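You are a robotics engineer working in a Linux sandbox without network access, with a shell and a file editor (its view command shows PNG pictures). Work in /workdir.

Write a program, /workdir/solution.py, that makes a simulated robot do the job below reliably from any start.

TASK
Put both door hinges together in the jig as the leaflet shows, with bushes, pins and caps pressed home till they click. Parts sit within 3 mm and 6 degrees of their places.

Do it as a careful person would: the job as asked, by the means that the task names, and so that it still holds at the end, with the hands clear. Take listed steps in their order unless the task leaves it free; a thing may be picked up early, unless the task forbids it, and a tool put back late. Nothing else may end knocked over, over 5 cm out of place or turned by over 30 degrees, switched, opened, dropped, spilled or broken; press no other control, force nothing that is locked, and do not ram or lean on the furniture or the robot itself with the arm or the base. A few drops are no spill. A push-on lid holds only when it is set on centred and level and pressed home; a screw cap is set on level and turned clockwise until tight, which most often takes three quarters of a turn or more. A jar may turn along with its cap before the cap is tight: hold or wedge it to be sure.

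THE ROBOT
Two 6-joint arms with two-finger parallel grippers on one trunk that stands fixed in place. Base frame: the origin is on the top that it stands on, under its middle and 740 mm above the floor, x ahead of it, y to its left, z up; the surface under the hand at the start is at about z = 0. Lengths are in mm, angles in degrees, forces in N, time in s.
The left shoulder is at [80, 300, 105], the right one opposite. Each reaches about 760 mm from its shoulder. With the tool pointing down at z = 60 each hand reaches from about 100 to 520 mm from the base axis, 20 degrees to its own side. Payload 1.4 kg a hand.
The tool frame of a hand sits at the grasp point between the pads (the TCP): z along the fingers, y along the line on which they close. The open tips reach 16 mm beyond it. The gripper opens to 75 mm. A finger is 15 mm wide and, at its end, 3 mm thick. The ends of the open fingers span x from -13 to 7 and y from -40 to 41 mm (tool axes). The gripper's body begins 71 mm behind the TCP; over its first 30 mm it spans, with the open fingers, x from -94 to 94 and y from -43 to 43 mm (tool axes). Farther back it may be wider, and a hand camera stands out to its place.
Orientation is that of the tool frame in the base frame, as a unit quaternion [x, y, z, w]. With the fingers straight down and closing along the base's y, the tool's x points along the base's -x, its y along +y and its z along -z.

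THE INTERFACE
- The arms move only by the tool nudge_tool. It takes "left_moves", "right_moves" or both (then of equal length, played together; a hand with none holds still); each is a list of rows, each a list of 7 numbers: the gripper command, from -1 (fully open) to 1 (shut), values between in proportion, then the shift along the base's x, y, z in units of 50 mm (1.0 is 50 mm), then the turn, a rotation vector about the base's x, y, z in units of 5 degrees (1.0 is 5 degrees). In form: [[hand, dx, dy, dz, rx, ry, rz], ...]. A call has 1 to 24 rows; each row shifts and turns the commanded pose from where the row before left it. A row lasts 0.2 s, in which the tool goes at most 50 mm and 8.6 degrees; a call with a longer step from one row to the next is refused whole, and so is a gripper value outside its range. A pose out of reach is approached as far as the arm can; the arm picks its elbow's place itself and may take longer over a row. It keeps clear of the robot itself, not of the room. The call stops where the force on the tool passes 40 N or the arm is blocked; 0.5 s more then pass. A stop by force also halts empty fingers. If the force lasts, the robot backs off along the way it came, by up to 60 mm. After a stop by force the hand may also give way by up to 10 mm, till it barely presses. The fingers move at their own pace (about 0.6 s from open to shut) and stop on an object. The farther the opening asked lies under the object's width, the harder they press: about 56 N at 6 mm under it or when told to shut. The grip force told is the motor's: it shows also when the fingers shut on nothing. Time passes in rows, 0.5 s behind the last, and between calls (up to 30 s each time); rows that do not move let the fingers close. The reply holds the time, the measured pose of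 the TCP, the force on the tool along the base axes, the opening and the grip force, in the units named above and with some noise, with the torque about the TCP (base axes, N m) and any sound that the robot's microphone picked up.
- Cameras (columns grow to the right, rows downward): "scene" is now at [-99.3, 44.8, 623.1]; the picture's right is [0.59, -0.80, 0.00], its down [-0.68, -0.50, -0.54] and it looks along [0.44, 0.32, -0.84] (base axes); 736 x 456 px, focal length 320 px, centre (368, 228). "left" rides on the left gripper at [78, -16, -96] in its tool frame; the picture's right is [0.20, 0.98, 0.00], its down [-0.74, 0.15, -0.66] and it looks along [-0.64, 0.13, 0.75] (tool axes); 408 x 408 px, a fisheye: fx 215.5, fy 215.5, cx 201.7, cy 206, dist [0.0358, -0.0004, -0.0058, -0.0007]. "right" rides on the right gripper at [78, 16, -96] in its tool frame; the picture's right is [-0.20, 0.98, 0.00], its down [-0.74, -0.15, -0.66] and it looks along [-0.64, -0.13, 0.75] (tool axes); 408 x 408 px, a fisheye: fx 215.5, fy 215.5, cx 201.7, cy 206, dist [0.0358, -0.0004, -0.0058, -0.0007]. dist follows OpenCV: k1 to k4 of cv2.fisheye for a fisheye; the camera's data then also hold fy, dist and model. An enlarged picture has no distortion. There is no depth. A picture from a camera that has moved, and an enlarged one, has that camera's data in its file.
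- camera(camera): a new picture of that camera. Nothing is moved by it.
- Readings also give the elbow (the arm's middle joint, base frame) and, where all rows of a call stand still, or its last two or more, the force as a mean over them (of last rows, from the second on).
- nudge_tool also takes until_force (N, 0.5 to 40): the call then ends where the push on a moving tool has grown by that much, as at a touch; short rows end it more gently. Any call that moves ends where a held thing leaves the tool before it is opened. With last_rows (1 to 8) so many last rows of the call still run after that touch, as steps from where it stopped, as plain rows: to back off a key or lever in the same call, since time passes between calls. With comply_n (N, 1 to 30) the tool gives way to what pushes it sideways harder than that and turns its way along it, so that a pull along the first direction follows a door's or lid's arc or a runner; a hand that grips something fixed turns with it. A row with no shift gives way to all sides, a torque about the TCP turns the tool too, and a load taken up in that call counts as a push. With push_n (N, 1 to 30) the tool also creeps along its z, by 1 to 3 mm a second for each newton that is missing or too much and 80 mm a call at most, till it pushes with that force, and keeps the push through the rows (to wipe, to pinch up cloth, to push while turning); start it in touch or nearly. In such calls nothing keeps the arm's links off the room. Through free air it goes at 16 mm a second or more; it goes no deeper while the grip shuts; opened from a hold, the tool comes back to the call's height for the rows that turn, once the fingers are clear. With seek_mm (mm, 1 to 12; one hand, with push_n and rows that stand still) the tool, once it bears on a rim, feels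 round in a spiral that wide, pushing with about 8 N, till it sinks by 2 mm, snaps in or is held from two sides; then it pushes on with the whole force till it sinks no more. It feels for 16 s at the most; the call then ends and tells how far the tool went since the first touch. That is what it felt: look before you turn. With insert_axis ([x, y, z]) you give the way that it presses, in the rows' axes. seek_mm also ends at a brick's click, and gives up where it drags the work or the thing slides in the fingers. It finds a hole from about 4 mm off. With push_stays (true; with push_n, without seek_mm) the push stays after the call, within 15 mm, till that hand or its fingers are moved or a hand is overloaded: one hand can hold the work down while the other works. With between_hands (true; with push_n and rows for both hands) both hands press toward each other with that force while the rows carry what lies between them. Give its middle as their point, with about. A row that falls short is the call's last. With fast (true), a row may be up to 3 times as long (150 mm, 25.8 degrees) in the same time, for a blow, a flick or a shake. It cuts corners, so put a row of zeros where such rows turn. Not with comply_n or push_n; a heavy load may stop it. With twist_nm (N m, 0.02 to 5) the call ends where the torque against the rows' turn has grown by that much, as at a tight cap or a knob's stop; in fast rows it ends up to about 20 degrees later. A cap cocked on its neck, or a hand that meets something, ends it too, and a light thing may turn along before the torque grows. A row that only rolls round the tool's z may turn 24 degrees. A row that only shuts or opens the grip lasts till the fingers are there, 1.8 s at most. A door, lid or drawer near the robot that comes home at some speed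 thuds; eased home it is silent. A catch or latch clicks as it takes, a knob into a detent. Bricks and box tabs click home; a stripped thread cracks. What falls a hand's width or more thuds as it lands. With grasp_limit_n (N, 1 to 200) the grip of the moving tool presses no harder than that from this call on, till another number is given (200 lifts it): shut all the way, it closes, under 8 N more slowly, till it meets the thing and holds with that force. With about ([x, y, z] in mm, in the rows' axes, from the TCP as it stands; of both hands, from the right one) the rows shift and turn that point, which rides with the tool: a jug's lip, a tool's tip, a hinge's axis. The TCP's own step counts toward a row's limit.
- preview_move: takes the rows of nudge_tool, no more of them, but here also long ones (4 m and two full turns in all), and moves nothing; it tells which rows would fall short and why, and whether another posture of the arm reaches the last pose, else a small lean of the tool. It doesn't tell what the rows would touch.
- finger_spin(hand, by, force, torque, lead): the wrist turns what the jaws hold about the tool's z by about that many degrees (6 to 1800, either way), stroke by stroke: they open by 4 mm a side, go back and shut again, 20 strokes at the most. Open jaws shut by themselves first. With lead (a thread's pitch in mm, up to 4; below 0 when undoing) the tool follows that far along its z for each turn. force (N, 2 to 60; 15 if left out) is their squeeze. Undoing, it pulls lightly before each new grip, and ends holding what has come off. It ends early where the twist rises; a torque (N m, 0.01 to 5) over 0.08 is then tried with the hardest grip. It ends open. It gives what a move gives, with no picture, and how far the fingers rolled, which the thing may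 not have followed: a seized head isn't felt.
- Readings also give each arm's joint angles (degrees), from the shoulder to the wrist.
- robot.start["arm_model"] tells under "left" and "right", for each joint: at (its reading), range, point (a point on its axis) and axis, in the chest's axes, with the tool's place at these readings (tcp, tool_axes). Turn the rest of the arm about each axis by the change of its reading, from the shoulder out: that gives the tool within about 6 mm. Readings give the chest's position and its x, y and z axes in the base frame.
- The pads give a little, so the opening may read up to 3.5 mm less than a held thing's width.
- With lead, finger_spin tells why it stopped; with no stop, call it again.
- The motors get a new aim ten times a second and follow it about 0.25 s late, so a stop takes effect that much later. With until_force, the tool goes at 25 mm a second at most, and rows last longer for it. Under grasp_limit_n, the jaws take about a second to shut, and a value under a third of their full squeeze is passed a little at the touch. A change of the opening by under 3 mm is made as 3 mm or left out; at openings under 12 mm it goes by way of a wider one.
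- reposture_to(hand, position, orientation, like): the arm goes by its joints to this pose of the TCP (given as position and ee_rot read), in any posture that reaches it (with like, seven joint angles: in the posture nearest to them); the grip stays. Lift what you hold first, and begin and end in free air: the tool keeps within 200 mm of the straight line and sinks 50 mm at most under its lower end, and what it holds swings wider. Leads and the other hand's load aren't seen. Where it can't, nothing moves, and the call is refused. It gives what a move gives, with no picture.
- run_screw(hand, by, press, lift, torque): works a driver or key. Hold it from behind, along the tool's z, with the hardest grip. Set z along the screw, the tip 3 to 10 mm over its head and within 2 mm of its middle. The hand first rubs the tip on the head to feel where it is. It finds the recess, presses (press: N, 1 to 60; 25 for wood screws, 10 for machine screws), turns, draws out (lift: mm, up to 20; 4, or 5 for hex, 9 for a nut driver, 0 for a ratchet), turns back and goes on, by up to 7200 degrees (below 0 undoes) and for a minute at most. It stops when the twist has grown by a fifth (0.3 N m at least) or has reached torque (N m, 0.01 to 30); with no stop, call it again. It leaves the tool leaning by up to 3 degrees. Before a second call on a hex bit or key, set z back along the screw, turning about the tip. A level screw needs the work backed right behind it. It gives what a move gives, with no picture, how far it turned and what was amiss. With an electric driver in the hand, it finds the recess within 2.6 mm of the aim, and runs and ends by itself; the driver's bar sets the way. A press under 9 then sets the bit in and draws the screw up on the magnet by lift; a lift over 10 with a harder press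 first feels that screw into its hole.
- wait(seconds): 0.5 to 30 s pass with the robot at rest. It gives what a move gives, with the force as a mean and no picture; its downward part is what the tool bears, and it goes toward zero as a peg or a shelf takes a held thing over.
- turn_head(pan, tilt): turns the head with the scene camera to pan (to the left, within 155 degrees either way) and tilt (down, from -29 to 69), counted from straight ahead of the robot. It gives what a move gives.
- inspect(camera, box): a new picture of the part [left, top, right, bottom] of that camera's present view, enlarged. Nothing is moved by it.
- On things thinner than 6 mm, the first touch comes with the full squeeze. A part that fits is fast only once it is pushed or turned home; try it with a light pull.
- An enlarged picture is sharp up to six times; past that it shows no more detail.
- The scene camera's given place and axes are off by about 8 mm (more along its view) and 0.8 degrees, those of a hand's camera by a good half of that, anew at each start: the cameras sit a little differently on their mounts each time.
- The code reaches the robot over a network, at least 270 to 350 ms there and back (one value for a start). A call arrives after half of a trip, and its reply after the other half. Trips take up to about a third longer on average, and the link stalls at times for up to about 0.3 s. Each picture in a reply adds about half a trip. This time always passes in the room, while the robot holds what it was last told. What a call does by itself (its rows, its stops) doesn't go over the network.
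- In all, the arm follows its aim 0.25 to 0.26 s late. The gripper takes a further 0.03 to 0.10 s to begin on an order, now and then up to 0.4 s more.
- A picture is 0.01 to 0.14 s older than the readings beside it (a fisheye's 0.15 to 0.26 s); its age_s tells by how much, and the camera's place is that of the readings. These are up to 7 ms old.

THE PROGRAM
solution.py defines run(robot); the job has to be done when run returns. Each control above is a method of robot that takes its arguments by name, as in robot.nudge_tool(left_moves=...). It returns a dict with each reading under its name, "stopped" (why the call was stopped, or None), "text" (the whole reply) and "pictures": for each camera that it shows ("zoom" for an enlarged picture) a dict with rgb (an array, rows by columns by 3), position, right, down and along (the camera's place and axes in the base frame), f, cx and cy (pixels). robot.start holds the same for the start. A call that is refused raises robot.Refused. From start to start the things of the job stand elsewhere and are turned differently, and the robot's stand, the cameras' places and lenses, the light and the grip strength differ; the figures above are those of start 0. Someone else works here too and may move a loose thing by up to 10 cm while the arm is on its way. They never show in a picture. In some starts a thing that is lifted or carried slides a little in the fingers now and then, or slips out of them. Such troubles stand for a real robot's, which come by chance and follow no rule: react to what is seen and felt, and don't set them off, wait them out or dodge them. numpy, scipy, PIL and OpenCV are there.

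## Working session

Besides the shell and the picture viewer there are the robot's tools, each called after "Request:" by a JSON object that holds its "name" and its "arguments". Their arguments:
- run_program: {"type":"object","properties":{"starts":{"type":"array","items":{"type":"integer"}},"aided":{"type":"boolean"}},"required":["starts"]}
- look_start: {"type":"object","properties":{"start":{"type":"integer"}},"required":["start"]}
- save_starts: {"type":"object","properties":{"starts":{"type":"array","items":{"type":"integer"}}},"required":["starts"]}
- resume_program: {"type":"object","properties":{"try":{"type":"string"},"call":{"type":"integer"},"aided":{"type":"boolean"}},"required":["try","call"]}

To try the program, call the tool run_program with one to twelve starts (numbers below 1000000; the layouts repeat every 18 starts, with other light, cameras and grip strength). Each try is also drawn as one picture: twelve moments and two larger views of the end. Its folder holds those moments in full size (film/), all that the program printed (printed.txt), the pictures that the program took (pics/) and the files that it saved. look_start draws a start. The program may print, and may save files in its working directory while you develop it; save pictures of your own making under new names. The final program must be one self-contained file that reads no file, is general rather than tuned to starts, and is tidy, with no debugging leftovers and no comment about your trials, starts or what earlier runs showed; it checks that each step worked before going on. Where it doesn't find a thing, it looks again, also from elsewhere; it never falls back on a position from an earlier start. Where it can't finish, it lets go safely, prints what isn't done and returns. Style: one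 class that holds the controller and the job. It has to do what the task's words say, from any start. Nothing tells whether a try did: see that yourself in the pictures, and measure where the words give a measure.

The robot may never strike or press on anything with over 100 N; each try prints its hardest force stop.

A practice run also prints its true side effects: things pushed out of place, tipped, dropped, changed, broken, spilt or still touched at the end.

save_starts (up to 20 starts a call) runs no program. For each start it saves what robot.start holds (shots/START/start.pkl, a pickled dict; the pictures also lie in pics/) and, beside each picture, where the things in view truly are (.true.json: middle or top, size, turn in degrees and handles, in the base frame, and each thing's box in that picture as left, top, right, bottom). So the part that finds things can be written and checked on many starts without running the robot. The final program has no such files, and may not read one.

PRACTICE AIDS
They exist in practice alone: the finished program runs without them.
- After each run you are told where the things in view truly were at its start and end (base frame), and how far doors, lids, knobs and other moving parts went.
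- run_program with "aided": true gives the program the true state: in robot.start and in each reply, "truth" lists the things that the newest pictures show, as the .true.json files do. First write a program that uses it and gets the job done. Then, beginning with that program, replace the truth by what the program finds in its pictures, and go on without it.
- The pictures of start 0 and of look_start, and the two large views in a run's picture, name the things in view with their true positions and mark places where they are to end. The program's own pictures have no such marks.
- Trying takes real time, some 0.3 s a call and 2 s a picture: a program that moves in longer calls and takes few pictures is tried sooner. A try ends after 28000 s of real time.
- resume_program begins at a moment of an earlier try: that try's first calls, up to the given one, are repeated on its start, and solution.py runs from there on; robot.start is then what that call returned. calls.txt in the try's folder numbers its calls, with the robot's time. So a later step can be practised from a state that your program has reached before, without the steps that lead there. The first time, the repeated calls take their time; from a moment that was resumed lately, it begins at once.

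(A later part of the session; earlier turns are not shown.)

View /workdir/view/a.png

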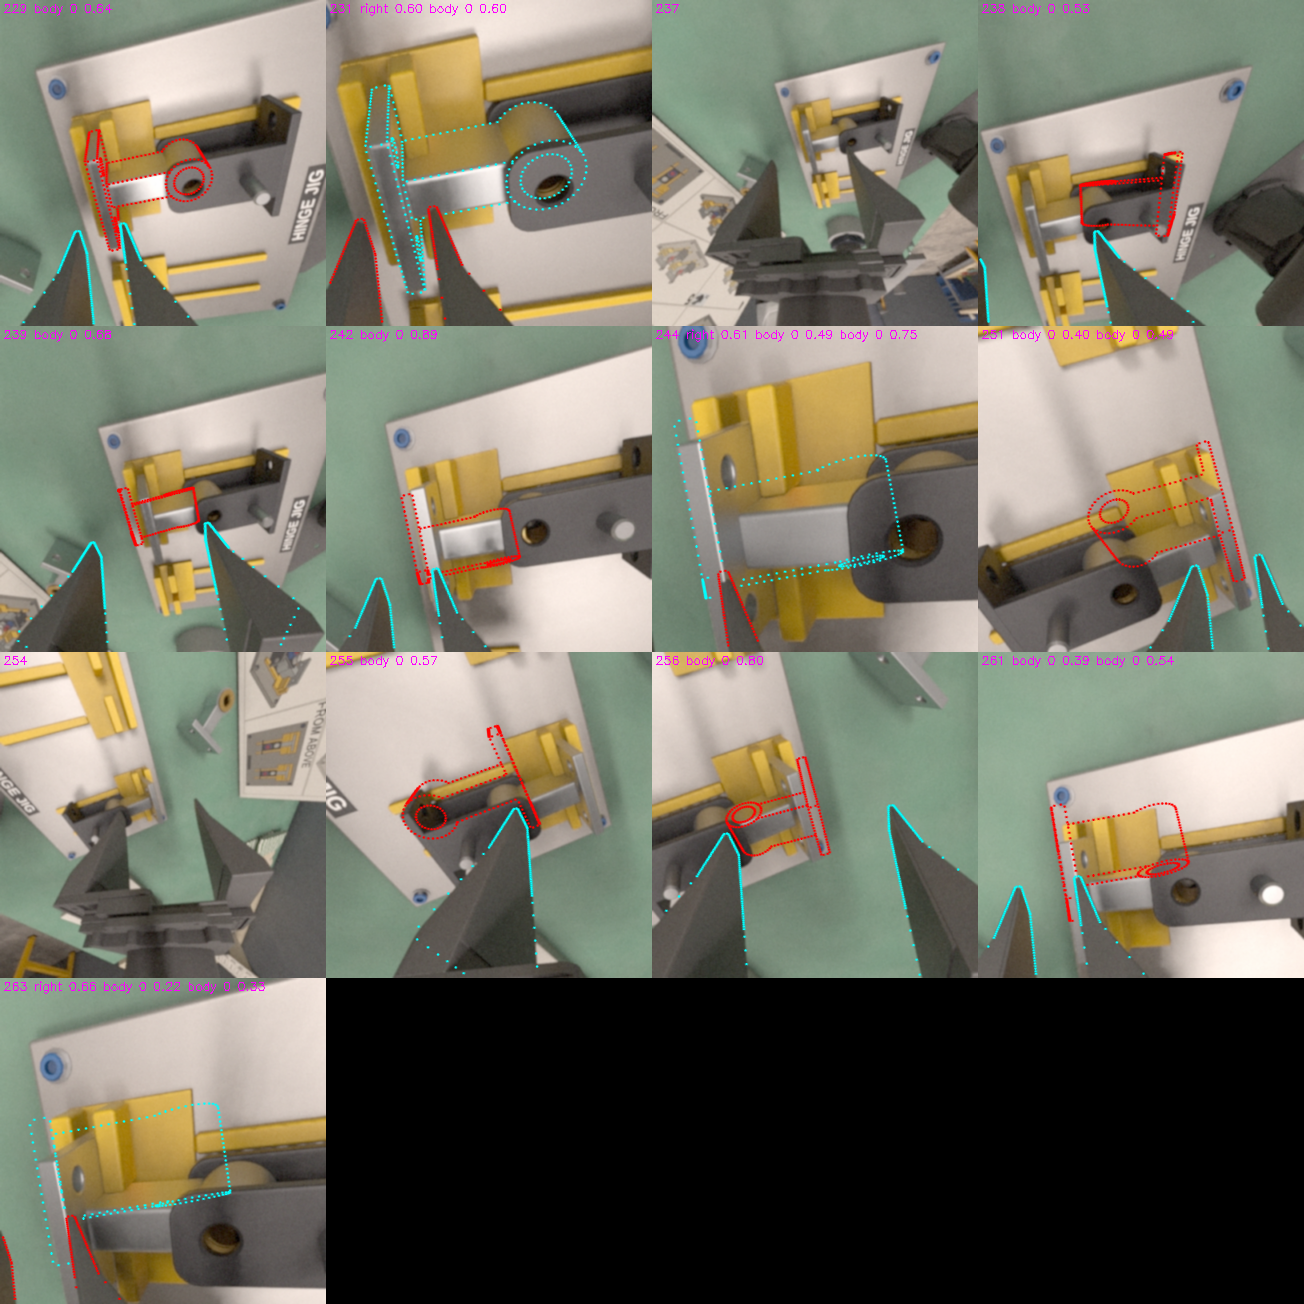

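```bash
cd /workdir; wc -l src/*; cat src/41_look.py
```

```text
    13 src/00_head.py
    67 src/10_maths.py
   159 src/15_arm.py
    90 src/20_shapes.py
   199 src/25_models.py
   248 src/30_vision.py
   128 src/40_core.py
   268 src/41_look.py
   138 src/42_move.py
   203 src/43_plan.py
   433 src/44_job.py
     3 src/50_run.py
  1949 total
    # --------------------------------------------------------------- looking
    @staticmethod
    def read_pose(picture):
        u, _, v = np.linalg.svd(np.array([picture["right"], picture["down"], picture["along"]], float).T)
        return frame(picture["position"], u @ v)

    def picture(self, camera, points=None):
        """A picture of that camera, enlarged as far as it still takes in the points."""
        lens = self.robot.start["pictures"][camera]
        middle = np.array(lens["rgb"].shape[1::-1]) / 2
        half = middle * (0.8 if camera in SIDE else 1)
        if points is not None:
            P = apply(inv(self.pose(camera + " camera")), points)
            angle = np.arctan2(norm(P[:, :2]), P[:, 2]).clip(0, 1.2)
            radius = angle * (1 + lens["dist"][0] * angle ** 2) if camera in SIDE else np.tan(angle)
            uv = np.clip((lens["cx"], lens["cy"]) + lens["f"] * radius[:, None] * unit(P[:, :2]), middle - half, middle + half)
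            small = middle * max((np.ptp(uv, axis=0) / middle).max() / 2, 0.18)
            middle, half = np.clip((uv.min(0) + uv.max(0)) / 2, middle - half + small, middle + half - small), small
        picture = self.ask("inspect", camera=camera, box=[int(v) for v in np.r_[middle - half, middle + half]])["pictures"]["zoom"]
        if camera not in SIDE:
            self.head = self.read_pose(picture)
        rgb = cv2.GaussianBlur(np.float32(picture["rgb"]) * self.gains[camera], (0, 0), 0.8)
        view = view_of(rgb, float(picture["f"]), np.array([picture["cx"], picture["cy"]]) - 0.5, np.full(rgb.shape[:2], FAR, np.float32))
        if points is not None and view.f > 5.5 * norm(P.mean(0)):
            view = shrunk(view, 5 * norm(P.mean(0)) / view.f)
        view.source, view.camera = camera, camera + " camera"
        self.shade(view)
        return view

    def shade(self, view):
        """Mark where the robot itself shows in the picture."""
        balls = [np.c_[np.linspace(*POLE[:2], 60), np.full(60, POLE[2])]]
        for hand, arm in self.arms.items():
            own = arm_balls(hand, arm.opening)
            own = own[own[:, 0] < (2 if hand == view.source else 7)]
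            balls.append(np.c_[place_balls(chain(hand, self.true_joints(hand)), own), own[:, 4]])
        balls = np.vstack(balls)
        P = apply(inv(self.pose(view.camera)), balls[:, :3])
        for k in np.argsort(-P[:, 2]):
            if P[k, 2] > max(2 * balls[k, 3], 0.4 * norm(P[k])):
                rays = unit(P[k]) + balls[k, 3] / norm(P[k]) * GLOBE
                cv2.fillConvexPoly(view.depth, cv2.convexHull(project(view, 1000 * rays).astype(np.int32)), float(P[k, 2]))

    def screens(self, view, name):
        """The things that may hide this one in the picture, with their poses in the camera's frame."""
        names = self.things() + [view.source] * (view.source in SIDE)
        return [(self.model(n), self.pose(n, view.camera)) for n in names if n != name]

    def observe(self, view, name, doubt=None, about=None):
        """Find the thing in the picture near where it is expected, and learn from it. Tells whether it was found.

        A doubt says how far it may have moved meanwhile; that is believed only where it fits the picture clearly better."""
        prior, J = self.relation(name, view.camera)
        model, kind, best = self.model(name), kind_of(name), None
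        ray = inv(prior)[:3, 3] - model.middle
        spread = J @ self.cov @ J.T + 0.01 * np.eye(6)
        spread[:3, :3] += np.outer(ray, ray) * (0.002 if name == "jig" else 0.025 if kind in ROUND else 0.006) ** 2
        least, efforts = (0.6, (1, 6)) if name in SIDE else (0.54, (1, 3)) if name == "jig" else (0.45 if kind in LOOKS else 0.5, (1,))
        for more in [np.zeros((6, 6))] + ([] if doubt is None else [self.spread_of(name, doubt, about)]):
            fit = locate(view, model, prior, spread + more, self.screens(view, name), efforts)
            fit.step, fit.more = twist(inv(prior) @ fit.pose), more
            surprise = fit.step @ np.linalg.solve(spread + more, fit.step)
            allowed = 150 if fit.found > 0.7 and fit.count > 200 else 60 if doubt is None else 30
            if fit.found >= least and fit.count >= 15 and surprise < allowed:
                best = fit if not best or fit.support > 1.12 * best.support and fit.found > best.found else best
            if not more.any() or best is None or best is fit:
                self.trail("observe", view, name, prior, fit, surprise)
        if name in self.nodes:
            self.nodes[name].absences = 0 if best else self.nodes[name].absences + (fit.count > 60 and fit.found < 0.35)
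        if best:
            if best.more.any():
                self.loosen(name, best.more)
            self.learn(J, spread + best.more, best.step, best.information)
        return bool(best)

    def look(self, hand, name, margin, doubt=None):
        """Take a picture of the thing and observe it. Tells whether it was found."""
        return self.observe(self.picture(hand, self.bounds(name, margin)), name, doubt)

    # ------------------------------------------------------------- searching
    def from_above(self, view, image, height):
        """The image as a map of the bench at that height."""
        P = apply(inv(self.pose(view.camera)), GRID + height * Z)
        uv = np.where(P[..., 2:] > 30, project(view, P), -9).astype(np.float32)
        return cv2.remap(np.float32(image), uv[..., 0], uv[..., 1], cv2.INTER_LINEAR)

    def spots(self, view, name, near):
        """Places where something of the thing's colour and size lies that nothing known accounts for, the likeliest first."""
        kind, model = kind_of(name), self.model(name)
        known = cv2.dilate(np.uint8(view.depth < FAR), np.ones((3, 3) if near is None else (19, 19)))
        ground, nests = np.zeros_like(known), np.zeros_like(known)
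        tops = [SHAPES["jig"], SHAPES["board"]] * (near is not None) + [FEET] * (kind in LOOKS)
        for other, at in self.screens(view, name) + [(FEET, inv(self.pose(view.camera)))]:
            mask = ground if any(other is top for top in tops) else known
            mask |= silhouette(view, other.solids, at)
            nests |= silhouette(view, [piece for piece in other.solids if piece.look == "yellow"], at)
        known, bench, grey = cv2.dilate(known, np.ones((3, 3))), likeness(view.rgb, "bench"), view.rgb.mean(2) + 1
        if kind in LOOKS:
            own = likeness(view.rgb, LOOKS[kind]) * (1 - 0.75 * (kind == "bush") * cv2.dilate(nests, np.ones((5, 5))))
        else:
            darker = ramp(1 - grey / cv2.dilate(grey, np.ones((31, 31))), 0.15, 0.4)
            own = np.where(ground, darker, 1) * (1 - bench) * (1 - (kind != "board") * likeness(view.rgb, "brass"))
        layers = np.dstack([own * (1 - known), np.maximum(bench, ground) * (1 - known), 1 - known])
        own, around, shown = np.moveaxis(self.from_above(view, layers, min(model.middle[2], 22)), -1, 0)
        narrow, wide = (lambda image, share=share: cv2.GaussianBlur(image, (0, 0), share * model.size / CELL) for share in (0.18, 0.5))
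        score = (narrow(own) - wide(own)) * ramp(wide(around) / (wide(shown) + 1e-6), 0.25, 0.55)
        peaks = (score > 0.06) & (score == cv2.dilate(score, np.ones((7, 7))))
        places, eye = GRID[peaks] + min(model.middle[2], 22) * Z, self.pose(view.camera)[:3, 3]
        for place in places[:len(places) * (near is not None)]:
            raised = {top: place + (eye - place) * top / (eye[2] - place[2]) for top in (BOARD_TOP, PLATE_TOP)}
            place[:] = next((spot for top, spot in raised.items() if self.top_at(spot) == top), place)
        doubt = 1 if near is None else 1 + (norm(places[:, :2] - near[:2]) / 120) ** 2
        by_place, by_looks = (np.argsort(np.argsort(-value)) for value in (score[peaks] / doubt, score[peaks]))
        return places[np.argsort(np.minimum(by_place, by_looks + 1.5))]

    def top_at(self, spot, margin=0.0):
        """How high the surface is on which a thing would lie there."""
        tops = [top for name, top in (("jig", PLATE_TOP), ("board", BOARD_TOP)) if name in self.things()
                and (np.abs(apply(inv(self.pose(name)), spot)[:2]) < self.model(name).high[:2] + margin).all()]
        return max(tops, default=0.0)

    def recognise(self, view, name, model, poses, reach, least, lean=1.0):
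        """Search the picture for the thing near these poses, and take note of it where it is found.

        Straight edges are everywhere, so a leaf has to show its holes too, unless it has just been sighted there."""
        camera, others = self.pose(view.camera), self.screens(view, name)
        fit = search(view, camera, model, poses, reach, others, lean)
        if lean > 1 and fit.found > 0.45:  # it may be propped up, and a leaf looks much the same from either side
            centre = frame(model.dots.mean(0))
            poses = [camera @ fit.pose @ centre @ frame(R=rot(turn) @ rot(Y * flip)) @ inv(centre)
                     for turn in self.chance.normal(0, 12, (200, 3)) for flip in (0, 180)]
            fit = max(fit, search(view, camera, model, poses, reach / 2, others, lean), key=worth)
        self.trail("observe", view, name, fit.pose, fit, -1)
        shown = fit.count / max(len(outline(whole_view(view), model, fit.pose).P), 1)
        middle = apply(camera @ fit.pose, model.middle)
        expected = self.sighting is not None and norm(middle - self.sighting) < 30
        least += 0.4 * max(0.75 - shown, 0) + 0.7 * max(0.6 - fit.holes, 0) * (kind_of(name) in ("body", "fork") and not expected)
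        twins = [other for other in self.things() if other != name and kind_of(other) == kind_of(name)]
        if fit.found < least or fit.count < 40 or any(norm(self.middle(twin) - middle) < 0.4 * model.size for twin in twins):
            return False
        ray = inv(fit.pose)[:3, 3] - model.middle
        self.declare(name, view.camera, fit.pose, np.zeros(6))
        self.loosen(name, np.diag([4, 4, 4, 9, 9, 9]) + np.outer(*[np.r_[0.04 * ray, 0, 0, 0]] * 2), fit.pose @ frame(model.middle))
        self.hand_over(name, None)
        if lean == 1:
            at = self.pose(name)
            rest = max(poses, key=lambda pose: pose[2, :3] @ at[2, :3])
            level = flat(0, 0, 0, yaw_of(at @ inv(rest))) @ rest
            level[:2, 3] += (apply(at, model.middle) - apply(level, model.middle))[:2]
            self.assume(name, None, level, (FAR, FAR, 0.2, 0.1, 0.1, FAR), model.middle)
        return True

    def seek(self, view, name, near, tried):
        """Take a closer look at the places in the picture where the thing may be. Tells whether it was found.

        A part that is lost may have fallen over, and on the jig or at an edge it may lean any way."""
        kind, model = kind_of(name), self.model(name)
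        if kind == "leaflet":
            return self.seek_leaflet(view)
        if kind == "board":
            model = group(model, [(SHAPES[part], np.array([x, y, z])) for part, (x, z) in BOARD.items() for y in (-40, 40)])
        misses = self.nodes[name].misses if near is not None else []
        fresh = [spot for spot in self.spots(view, name, near) if all(norm(spot - other) > 25 for other in tried.setdefault(kind, []))
                 and sum(norm((spot - miss)[:2]) < 25 for miss in misses) < 3]
        for spot in fresh[:4 if near is None else 5]:
            tried[kind].append(spot)
            close = self.picture(view.source, spot + corners(*np.outer((-0.62, 0.62), (1, 1, 0.4)) * (model.size + 20)))
            floor = self.top_at(spot) if near is not None else 0.0
            uneven = near is not None and (floor == PLATE_TOP or self.top_at(spot, model.size / 3) != self.top_at(spot, -model.size / 3))
            nearby = norm(spot - self.pose(view.camera)[:3, 3]) < (1.5 if near is None else 2.5) * model.size
            places = [spot] + [spot + rot(Z * turn) @ X * 0.17 * model.size for turn in range(0, 360 * nearby, 60)]
            poses = [flat(*place[:2], floor, yaw) @ rest for rest in rests(kind)[:1 if near is None else None]
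                     for yaw in range(0, 1 if kind in ROUND and abs(rest[2, 2]) > 0.9 else 360, 10) for place in places]
            if uneven:
                leans = self.chance.normal(0, 8, (len(poses), 3)) * (1, 1, 0)
                poses += [frame(spot + 5 * Z, rot(lean)) @ shifted(pose, -spot) for pose, lean in zip(poses, leans)]
            if self.recognise(close, name, model, poses, 0.3 * model.size, 0.56, 12.0 if uneven else 1.0):
                if kind == "board":
                    self.take_stock(close)
                return True
        return False

    def seek_leaflet(self, view):
        """The leaflet stands behind the jig, with its back to the wall."""
        if "jig" not in self.things():
            return False
        jig = self.pose("jig")
        poses = [jig @ flat(x, 345, 0, yaw) for x in (-100, 0, 100) for yaw in (-12, -6, 0, 6, 12)]
        if not self.recognise(view, "leaflet", SHAPES["leaflet"], poses, 70, 0.5):
            return False
        self.wall = np.r_[-jig[:3, 1], (self.bounds("leaflet") @ jig[:3, 1]).max()]
        return True

    def take_stock(self, view):
        """Put the small parts at their places on the board, each first one at the place that is seen to hold it more surely."""
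        board = self.pose("board", view.camera)
        for kind, (x, z) in BOARD.items():
            places = [frame((x, y, z)) for y in (-40, 40)]
            fits = [refine(view, SHAPES[kind], board @ at, board @ at, (3, 3, 2, 1, 1, 1), [(SHAPES["board"], board)]) for at in places]
            for station, k in enumerate(np.argsort([-fit.found if fit.count > 10 else -0.5 for fit in fits])):
                self.declare(f"{kind} {station}", "board", places[k], (2, 2, 0.3, 0.5, 0.5, 0.01))

    def head_views(self, pans):
        for pan in pans:
            self.ask("turn_head", pan=float(np.clip(pan, -150, 150)), tilt=64.0)
            self.loosen("scene camera", (0.5, 0.5, 0.5, 0.1, 0.1, 0.1))
            view = self.picture("scene")
            self.bench = np.maximum(self.bench, self.from_above(view, likeness(view.rgb, "bench"), 0))
            yield view

    def hand_views(self, near, count, name=None):
        """Pictures from a hand over one part of the bench after another, the nearest to the place first."""
        places = GRID[::30, ::30][cv2.GaussianBlur(self.bench, (0, 0), 10)[::30, ::30] > 0.15]
        for place in [near] + sorted(places, key=lambda place: norm(place - near))[1:count]:
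            tools = self.stances(place, (130,))
            costs = {hand: self.costs(hand, tools[:, None], 75) + 20 * hides(hand, tools, place) + 3 * (hand != self.active)
                     + self.chance.uniform(0, 1.5, len(tools)) for hand in SIDE}
            hand = min(SIDE, key=lambda hand: costs[hand].min())
            if costs[hand].min() < np.inf:
                with suppress(RuntimeError):
                    self.take_turn(hand)
                    self.arms[hand].opening = 75.0
                    self.go(hand, tools[costs[hand].argmin()])
                if name:
                    self.nodes[name].lost = True
                yield self.picture(hand)

    def overviews(self, near):
        """Pictures in which to search: from the working hand, from the head, and then from the hands moved about."""
        if self.active:
            self.grip(self.active, 75 if self.pose(self.active)[2, 3] > FLOOR + 15 else self.arms[self.active].opening)
            yield self.picture(self.active)
        pan = self.robot.start["head pan, tilt"][0] if near is None else np.degrees(np.arctan2(near[1], max(near[0], 0) + 150))
        yield from self.head_views(pan + np.array([0, -45, 45]))
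        if self.wall is not None:
            yield from self.hand_views(self.middle("jig") if near is None else near, 5)
            for hand in SIDE:
                self.park(hand)
        yield from self.head_views(pan + np.array([-20, 20, -100, 100]))
        if self.wall is not None:
            yield from self.hand_views(self.middle("jig") if near is None else near, 16)

    def survey(self):
        """Look from one place after another until the jig, the leaflet, the board and the leaves are found."""
        names = ["jig", "leaflet", "board", "fork 0", "fork 1", "body 0", "body 1"]
        for view in self.overviews(None):
            tried = {}
            names = [name for name in names if not self.seek(view, name, None, tried)]
            if not names:
                return
        raise RuntimeError("can't find the " + " and the ".join(names))

    def find_again(self, name):
        """Search for a lost part around where it was first missed, and tell whether it was found.

        What is seen from afar has to pass a close look too."""
        node = self.nodes[name]
        for view in self.overviews(node.misses[0]):
            self.trail("seek", name)
            self.sighting = None
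            if self.seek(view, name, node.misses[0], {}):
                self.sighting = self.middle(name)
                if view.source in SIDE and norm((self.sighting - self.pose(view.source)[:3, 3])[:2]) < 90:
                    return True
                if all(self.seek(close, name, self.sighting, {}) for close in self.hand_views(self.sighting, 1, name)):
                    return True
                node.misses.append(self.sighting)
        return False
```

```bash
cd /workdir; cat src/44_job.py
```

```text
    # --------------------------------------------------------------- the job
    def park(self, hand):
        arm = self.arms[hand]
        for _ in range(3):
            if not arm.parked:
                try:
                    self.go(hand, forward(hand, arm.rest))
                    arm.parked = True
                except RuntimeError:
                    self.choose_rest(hand)
        if not arm.parked:
            raise RuntimeError(f"the {hand} arm doesn't get out of the way")

    def take_turn(self, hand):
        """Clear the other arm away. A hand's first turn begins with looks at its fingers and at the jig, which show its errors."""
        self.park(OTHER[hand])
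        arm, self.active = self.arms[hand], hand
        arm.parked = False
        if arm.known:
            return
        arm.known, arm.opening = True, 40.0
        tools = np.vstack([self.stances(apply(self.pose("jig"), (x, 20, 0)), (125,)) for x in (-60, 0, 60)])
        costs, postures = self.costs(hand, tools[:, None], 40), backward(hand, tools)
        fingers_seen = False
        for _ in range(3):
            if costs.min() < np.inf:
                self.go(hand, tools[costs.argmin()])
            if not fingers_seen:
                self.grip(hand, 40)
                fingers_seen = self.look(hand, hand, 10)
            if costs.min() < np.inf:
                self.observe(self.picture(hand, apply(self.pose("jig"), corners((-100, -55, 12), (100, 80, 35)))), "jig")
                costs += 12 * np.exp(-(norm(postures - postures[costs.argmin()]) / 70) ** 2)

    def host(self, name):
        """The thing that takes the part."""
        host = STEPS[kind_of(name)].host
        return host if host == "jig" else f"{host} {name.split()[1]}"

    def seat(self, name):
        """Where the part belongs, level and facing the way the jig does."""
        jig, place = self.pose("jig"), STEPS[kind_of(name)].seat
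        if kind_of(name) in ROUND:
            return frame(apply(self.pose(self.host(name)), place), jig[:3, :3])
        return jig @ frame(place + X * STATIONS[int(name.split()[1])])

    def off_seat(self, name):
        """How far the part is from its seat, along the jig's axes, and by what angle."""
        off = inv(self.seat(name)) @ self.pose(name)
        return off[:3, 3], tilt_of(off) if kind_of(name) in ROUND else norm(rotvec(off))

    def has_clicked(self, name):
        return STEPS[kind_of(name)].proud > 0 and self.clicks > self.nodes[name].clicks

    def is_placed(self, name):
        """Whether the part sits in its seat, or over it where it has yet to be pressed. A body comes down with its fork."""
        shift, angle = self.off_seat(name)
        if self.has_clicked(name):
            return norm(shift) < 7
        if kind_of(name) == "body" and name.replace("body", "fork") in self.riders(name):
            return norm(shift[:2]) < 4 and shift[2] < 9 and angle < 10
        return norm(shift[:2]) < 2.2 and -2 < shift[2] < 2 + STEPS[kind_of(name)].proud and angle < 5

    def has_entered(self, name):
        """Whether the part is so far into or onto its host that lifting it might lift that too."""
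        shift, angle = self.off_seat(name)
        if kind_of(name) == "fork":
            return norm(self.pose(name, self.host(name))[:3, 3]) < 26 and shift[2] < 10 and angle < 25
        return kind_of(name) == "pin" and norm(shift[:2]) < 3 and shift[2] < 32

    def foot_room(self, name, stop):
        """How far the part keeps from the arms' feet at that stop on its way in."""
        y, z, _ = STEPS[kind_of(name)].stops[stop]
        return foot_gap(apply(self.seat(name) @ frame((0, y, z)), self.model(name).dots)).min()

    def pick(self, name, aside):
        """Choose a hand and a grip that serve for the seat as well, or else for a place to regrip at, and take the part up."""
        kind, pose = kind_of(name), self.pose(name)
        for steep in (False, True):
            grips = grips_of(kind, steep)
            here = {hand: self.grip_costs(hand, name, grips, self.way_up(name, pose), 14) + self.snags(name, grips) for hand in SIDE}
            plan = self.best_carry(grips, here, {hand: self.grip_costs(hand, name, grips, self.way_in(name), 7) for hand in SIDE})
            if plan.cost < DEAR and not aside:
                break
        else:
            plan.cost += aside * FAR
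            plan = plan if self.has_entered(name) else min(plan, self.relay(name, grips, here), key=lambda option: option.cost)
        if plan.cost >= FAR:
            self.lose(name, "can't be taken where it seems to lie")
        hand, arm = plan.hand, self.arms[plan.hand]
        self.trail("pick", name, hand, plan.cost, plan.width, rotvec(plan.grip @ DOWN4))
        if not arm.known:
            return self.take_turn(hand)
        self.take_turn(hand)
        arm.opening = plan.width + 14
        self.go(hand, backed(self.pose(name) @ plan.grip, self.way_up(name, pose)[1][2, 3] - pose[2, 3]))
        self.loosen(name, (1, 1, 0.2, 0.3, 0.3, 1))
        turns = kind not in ROUND or tilt_of(pose) > 20
        if not self.look(hand, name, 22, (8, 8, 1 + 7 * (tilt_of(pose) > 20), 2, 2, 10 * turns)):
            self.lose(name, "isn't where it was")
        if self.room(hand, backward(hand, self.pose(name) @ plan.grip)[None], arm.opening, skip=name).min() < -3:
            raise RuntimeError(f"no room to take the {name} that way")
        self.line(hand, backed(self.pose(name) @ plan.grip, 17), 15)
        view = self.picture(hand, self.bounds(name, 6))
        self.observe(view, hand)
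        if not self.observe(view, name, (3, 3, 3, 3, 3, 3 * turns)):
            self.lose(name, "isn't where it was")
        self.settle(hand, self.pose(name) @ plan.grip, 1.2)
        self.grip(hand, 0)
        arm.width = self.state[hand + "_gripper_width"]
        self.trail("gripped", arm.width, twist(plan.grip @ self.pose(name, hand)))
        if not max(plan.width - 4, plan.width / 2) < arm.width < plan.width + 2:
            self.grip(hand, max(arm.width, plan.width) + 12)
            self.loosen(name, (5, 5, 1, 2, 2, 8))
            raise RuntimeError(f"the grip on the {name} failed")
        self.take_hold(hand, name, plan.grip)
        arm.aside, arm.place, self.nodes[name].misses = plan.place is not None, plan.place, []
        if kind == "fork" and self.has_entered(name):
            return self.slide_home(hand, name)
        self.line(hand, shifted(self.pose(hand), 22 * Z), 6)
        self.lift(hand, max(20, FLOOR - self.bounds(name)[:, 2].min()))

    def take_hold(self, hand, name, grip):
        """Note that the part is in the hand: the pads have centred it between them and squared it up."""
        self.arms[hand].load = name
        self.hand_over(name, hand)
        square = FAR if kind_of(name) in ROUND else 0.3
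        self.loosen(name, (0.5, 5, 0.4, 5, 1, 5 * (square < 1)), frame(PAD))
        self.assume(name, hand, inv(grip), (FAR, 0.25, FAR, 0.6, FAR, square), apply(grip, PAD))

    def watch_load(self, view, name):
        """Observe the part in the hand, allowing for its having slid or swung between the pads."""
        self.loosen(name, 0.15 * SLIDE, frame(PAD))
        return any(self.observe(view, name, doubt * SLIDE, frame(PAD)) for doubt in (4, 10))

    def watch_seat(self, hand, name):
        """Look at the held part and at what is to take it."""
        around = apply(self.seat(name), corners((-25, -25, 0), (25, 25, STEPS[kind_of(name)].entry)))
        view = self.picture(hand, np.vstack([self.bounds(name, 4), around]))
        host = self.host(name)
        self.observe(view, "jig")
        if host != "jig" and not any(self.observe(view, host, doubt) for doubt in (None, (2, 2, 2, 2, 2, 2))):
            self.trail("!! unseen", host, self.nodes[host].absences)
            if self.nodes[host].absences > 2:
                self.lose(host, "has left its seat")
        if not self.watch_load(view, name):
            self.trail("!! unseen", name)
        self.trail("off seat", *self.off_seat(name), "in hand", twist(self.pose(name, hand) @ DOWN4))

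    def deliver(self, hand, name):
        """Take the held part to its seat or, where this grip doesn't allow that, to a place where it can be taken anew."""
        self.watch_load(self.picture(hand, self.bounds(name, 10)), name)
        self.trail("deliver", name)
        turns = np.array([flat(0, 0, 0, yaw) for yaw in range(0, 360 if kind_of(name) in ROUND else 1, 10)])
        count = np.ones(len(turns))
        grips = SimpleNamespace(pose=turns @ self.pose(hand, name), width=self.arms[hand].width * count, dislike=0 * count, family=0 * count.astype(int))
        costs = self.grip_costs(hand, name, grips, self.way_in(name), 7)
        if costs.min() < np.inf and not self.arms[hand].aside:
            return self.install(hand, name, turns[costs.argmin()])
        place = self.relay(name, grips, {hand: 0 * count}, self.arms[hand].place).place
        self.arms[hand].place = None
        if place is None:
            self.arms[hand].aside = False
            raise RuntimeError(f"no place to put the {name} down")
        way = self.way_up(name, place)
        goal = place @ grips.pose[self.grip_costs(hand, name, grips, way, 10).argmin()]
        self.go(hand, shifted(goal, way[1][:3, 3] - place[:3, 3]))
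        self.line(hand, shifted(goal, 8 * Z))
        self.line(hand, shifted(goal, -2.5 * Z), 3, push=0)
        self.release(hand, None)
        self.loosen(name, (2, 2, 2, 3, 3, 3))
        self.assume(name, None, shifted(place, -Z * apply(place, self.model(name).dots)[:, 2].min()), (FAR, FAR, 0.3, 0.3, 0.3, FAR))

    def feed(self, hand, goal, way, give, short):
        """Push the held part along the way to the tool's goal, and work it in with small circles where it catches.

        Tells whether it got there, or no more than so much short of it."""
        beyond = shifted(goal, give * way)
        self.line(hand, beyond, 2.5, push=0)
        u = unit(np.cross(way, (1, 1, 1) - way * sum(way)))
        for radius in (1.2, 2.4, 3.6, 0):
            lag = (goal[:3, 3] - self.pose(hand)[:3, 3]) @ way
            self.trail("feed", radius, "lag %.1f" % lag, self.pose(hand)[:3, 3] - goal[:3, 3], self.state[hand + "_ft_force"])
            if lag < short or not radius:
                return lag < short
            circle = [radius * rot(way * angle) @ u for angle in range(0, 450, 45)] + [np.zeros(3)]
            self.follow(hand, backward(hand, np.array([shifted(beyond, step) for step in circle])), push=0)

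    def install(self, hand, name, turn):
        """Line the held part up over its seat, feed it in and let go. Each time it catches, the aim is spread a little wider."""
        step, node = STEPS[kind_of(name)], self.nodes[name]

        def tool_for(y, z):
            spread = rot(Z * 137 * node.tries) @ X * min(0.7 * np.sqrt(node.tries), 2) * (node.tries % 3 > 1) * (z >= step.stops[0][1])
            return self.seat(name) @ frame(spread * (1, kind_of(name) != "fork", 0) + (0, y, z)) @ turn @ self.pose(hand, name)

        start = step.stops[0][0]
        self.go(hand, tool_for(start, step.hover))
        self.watch_seat(hand, name)
        for _ in range(4):
            for _ in range(3):
                self.settle(hand, tool_for(start, step.entry + 3), 0.7)
                self.watch_seat(hand, name)
                if norm((tool_for(start, step.entry + 3) - self.pose(hand))[:2, 3]) < 0.8:
                    break
            node.clicks = self.clicks
            last = (start, step.entry + 3)
            for y, z, short in step.stops:
                way = self.seat(name)[:3, :3] @ unit(np.r_[0, y - last[0], z - last[1]])
                if not self.feed(hand, tool_for(y, z), way, step.give, short + 0.1 * min(node.tries, 8)):
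                    break
                last = (y, z)
            else:
                if kind_of(name) not in ROUND:
                    self.watch_seat(hand, name)
                if kind_of(name) in ROUND or norm(self.off_seat(name)[0][:2]) < 4.5 and self.off_seat(name)[1] < 6:
                    self.release(hand, self.host(name))
                    return self.settle_in(hand, name)
            node.tries += 1
            if self.has_entered(name) and (kind_of(name) == "pin" or last != step.stops[0][:2] and self.off_seat(name)[0][1] > -4):
                break
            self.line(hand, shifted(self.pose(hand), self.seat(name)[:3, 1] * min(start - self.off_seat(name)[0][1], 0) * (start < 0)), 5)
            self.line(hand, tool_for(start, step.entry + 4), 5)
        self.arms[hand].aside = node.tries % 12 >= 8 and not self.riders(name)[1:]
        raise RuntimeError(f"the {name} doesn't go in")

    def slide_home(self, hand, name):
        """Bring a held fork that is on its knuckle already down between the rails and up to its stop."""
        self.watch_seat(hand, name)
        shift, seat = self.off_seat(name)[0], self.seat(name)
        self.line(hand, seat @ frame(shift.clip((0, -FAR, 0), (0, -2, FAR))) @ self.pose(hand, name), 2.5, push=0)
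        for place, way in (((0, min(shift[1], -2), 0), -Z), ((0, 0, 0), seat[:3, 1])):
            self.feed(hand, seat @ frame(place) @ self.pose(hand, name), way, 2.5, 1.2)
        self.release(hand, self.host(name))
        for part in (self.host(name), name):
            self.settle_in(hand, part)

    def release(self, hand, parent):
        """Ease off, open the fingers and draw them up."""
        self.follow(hand, [self.true_joints(hand)], push=0)
        self.let_go(hand, parent)
        self.grip(hand, self.arms[hand].width + 8)
        self.lift(hand, 24)

    def settle_in(self, hand, name):
        """See where the part that was let go has come to rest."""
        step, host = STEPS[kind_of(name)], self.host(name)
        snaps = step.proud > 0 and not self.has_clicked(name)
        rest = inv(self.pose(host)) @ shifted(self.seat(name), Z * step.rest * snaps)
        self.declare(name, host, rest, (0.8, 0.8, 0.2 + 3 * snaps, 0.2 + 1.5 * snaps, 0.2 + 1.5 * snaps, 1.5 * (kind_of(name) not in ROUND)))
        if not self.inspect(hand, name) and not self.has_clicked(name):
            self.lose(name, "isn't in its seat")

    def inspect(self, hand, name):
        """Look at a part in the jig, at first close to its seat and then more widely. Tells whether it was found."""
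        view = self.picture(hand, self.bounds(name, 14))
        for thing in dict.fromkeys(("jig", self.host(name))):
            self.observe(view, thing)
        doubt = np.array([3, 3, 5, 6, 6, 5 * (kind_of(name) not in ROUND)])
        found = any(self.observe(view, name, times * doubt) for times in (1, 2.5))
        self.trail("rests", name, found, *self.off_seat(name))
        return found

    def press(self, name):
        """Press the part with the fingertips, harder and harder, till it clicks."""
        step, model = STEPS[kind_of(name)], self.model(name)
        axes = np.array([pointing(yaw, pitch) for yaw in range(0, 360, 10) for pitch in range(-35, 46, 5)])
        tips = np.c_[-0.6 - 6.9 * np.clip(axes[:, 2, 0] / 0.15, -1, 1), np.zeros(len(axes)), np.full(len(axes), 16)]
        tools = np.array([frame(model.high[2] * Z - R @ tip, R) for R, tip in zip(axes, tips)])
        way = np.array([shifted(self.seat(name), Z * z) for z in (0, step.proud + 10)])
        costs = {hand: self.costs(hand, way @ tools[:, None], step.tips, name) + 25 * axes[:, 2, 0] ** 2
                 + norm((backward(hand, way[1] @ tools) - self.true_joints(hand)) * JOINT_WEIGHT) / 10 for hand in SIDE}
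        hand = min(SIDE, key=lambda hand: costs[hand].min())
        if costs[hand].min() == np.inf:
            raise RuntimeError(f"no way to press the {name}")
        tool = tools[costs[hand].argmin()]
        self.take_turn(hand)
        moved = norm((backward(hand, way[1] @ tool) - self.true_joints(hand)) * JOINT_WEIGHT)
        self.arms[hand].opening = step.tips
        self.go(hand, way[1] @ tool)
        if moved > 15:
            self.inspect(hand, name)
        shift = self.off_seat(name)[0] * (0.5, 0.5, 1)
        touch = self.seat(name) @ frame(shift) @ tool
        self.settle(hand, shifted(touch, 3.5 * Z), 1.0)
        self.line(hand, touch, 2.5, push=3)
        force = 10.0
        for _ in range(16):
            if self.has_clicked(name) or self.state[hand + "_ft_force"][2] > 32:
                break
            touch[2, 3] = min(touch[2, 3], self.pose(hand)[2, 3])
            self.follow(hand, [backward(hand, touch)] * 3, push=force)
            self.trail("press", int(force), self.pose(hand)[:3, 3] - (self.seat(name) @ tool)[:3, 3], self.state[hand + "_ft_force"], self.state.get("heard"))
            force += 7 if force < 24 else 4 * (force < 28 or touch[2, 3] - self.pose(hand)[2, 3] < 2)
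        touch[2, 3] = self.pose(hand)[2, 3]
        self.follow(hand, [backward(hand, touch)] * 2, push=0)
        self.lift(hand, 22)
        if self.has_clicked(name):
            return self.settle_in(hand, name)
        self.loosen(name, (0.3, 0.3, step.proud / 2, 1, 1, 0))
        self.inspect(hand, name)

    def recover(self):
        """After trouble, get the working hand clear of what is under it. A part that has entered its host stays there."""
        hand = self.active
        if hand:
            name = self.arms[hand].load
            if name and self.has_entered(name):
                self.release(hand, self.host(name))
                self.loosen(name, (1, 1, 2, 1, 1, 1))
                self.inspect(hand, name)
            self.lift(hand, float(np.clip(FLOOR + 20 - self.pose(hand)[2, 3], 0, 60)))

    def fit(self, name, aside=False):
        """Do whatever the part needs next until it is in its place or, with aside, out of the jig."""
        trouble, last, presses, host = None, "too many tries", 0, self.host(name)
        self.nodes[name].clicks = self.clicks
        for _ in range(30):
            if host != "jig" and (self.is_lost(host) or norm(self.off_seat(host)[0]) > 10):
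                self.set_down()
                self.fit(host)
            try:
                if trouble:
                    trouble = None
                    self.recover()
                holder = next((hand for hand, arm in self.arms.items() if arm.load == name), None)
                if holder:
                    self.deliver(holder, name)
                elif self.is_lost(name):
                    if not self.find_again(name):
                        last = "it can't be found"
                        break
                elif aside and not self.top_at(self.middle(name)):
                    return
                elif aside or not self.is_placed(name):
                    self.pick(name, aside)
                elif STEPS[kind_of(name)].proud and not self.has_clicked(name):
                    if presses == 6:
                        last = "it doesn't click"
                        break
                    self.press(name)
                    presses += 1
                else:
                    return
            except (RuntimeError, self.robot.Refused) as error:
                trouble = last = error
                self.trail("!!", name, error)
        raise RuntimeError(last)

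    def swap_stations(self):
        """From now on the leaves and bushes meant for one station are meant for the other."""
        swap = {f"{kind} {i}": f"{kind} {1 - i}" for kind in ("body", "bush", "fork") for i in (0, 1)}
        self.nodes = {swap.get(name, name): node for name, node in self.nodes.items()}
        for node in self.nodes.values():
            node.parent = swap.get(node.parent, node.parent)

    def lift_across(self, station):
        """Where an arm's foot bars the fork's slide, put the fork on at the other station and let the two bodies change places."""
        other = 1 - station
        self.fit(f"fork {other}")
        self.fit(f"body {station}", aside=True)
        self.swap_stations()
        self.fit(f"body {station}")
        self.loosen(f"fork {station}", (1, 3, 1, 2, 1, 2))
        self.inspect(self.active, f"fork {station}")
        self.fit(f"fork {station}")
        self.fit(f"body {other}")

    def set_down(self):
        """Put whatever a hand holds on a free spot of the bench, or failing that straight down, and get clear of it."""
        for attempt in range(5):
            with suppress(RuntimeError, self.robot.Refused):
                self.recover()
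                for hand, arm in self.arms.items():
                    if arm.load and attempt < 3:
                        arm.aside = True
                        self.deliver(hand, arm.load)
                    elif arm.load:
                        lowest = apply(self.pose(arm.load), self.model(arm.load).dots)[:, 2].min()
                        self.ask("nudge_tool", until_force=12, **{hand + "_moves": [[1, 0, 0, -lowest / 1000, 0, 0, 0]] * 20})
                        arm.aim = self.reading(hand)
                        self.release(hand, None)
                return

    def assemble(self):
        """Work through the leaflet. A hinge that can't be finished is left as far as it got."""
        for name in PARTS:
            station = name.split()[1]
            try:
                if name == "fork 0" and not self.undone:
                    for barred in (0, 1):
                        if self.foot_room(f"fork {barred}", 0) < 3 and self.foot_room(f"fork {barred}", -1) > SEAT_ROOM:
                            self.lift_across(barred)
                if any(part.endswith(station) and (self.is_lost(part) or not self.is_placed(part)) for part in self.undone):
                    raise RuntimeError("a step before it isn't done")
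                if kind_of(name) == "fork" and self.foot_room(name, -1) <= SEAT_ROOM:
                    raise RuntimeError("the block that an arm stands on takes up its seat")
                self.fit(name)
                self.trail("DONE", name, self.state["clock"])
            except (RuntimeError, self.robot.Refused) as error:
                self.undone[name] = error
                self.trail("FAILED", name, error)
                self.set_down()

    def review(self):
        """Look once more at each finished hinge, and note the parts that have left their places."""
        for station in (0, 1):
            if f"cap {station}" not in self.undone:
                for view in self.hand_views(self.middle(f"fork {station}"), 1):
                    view = self.picture(view.source, np.vstack([self.bounds(f"{kind} {station}", 10) for kind in STEPS]))
                    self.observe(view, "jig")
                    for name in (f"{kind} {station}" for kind in ("body", "fork", "roller", "cap")):
                        found = self.observe(view, name, (3, 3, 1, 1, 1, 4 * (kind_of(name) not in ROUND)))
                        shift, angle = self.off_seat(name)
                        self.trail("review", name, found, shift, angle)
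                        if not found or norm(shift) > 3 or angle > 6:
                            self.undone[name] = "it isn't seen in its place at the end"

    def work(self):
        """Do the job, leave the hands clear of it, and tell what isn't done."""
        try:
            self.survey()
            for hand in SIDE:
                self.choose_rest(hand)
            self.assemble()
            self.review()
        except (RuntimeError, ValueError, self.robot.Refused) as error:
            self.undone["the job"] = error
        self.set_down()
        for hand in SIDE:
            with suppress(RuntimeError, self.robot.Refused):
                self.park(hand)
        print("\n".join(f"Not done: {name}: {why}" for name, why in self.undone.items()) or "Both hinges are put together.")
```

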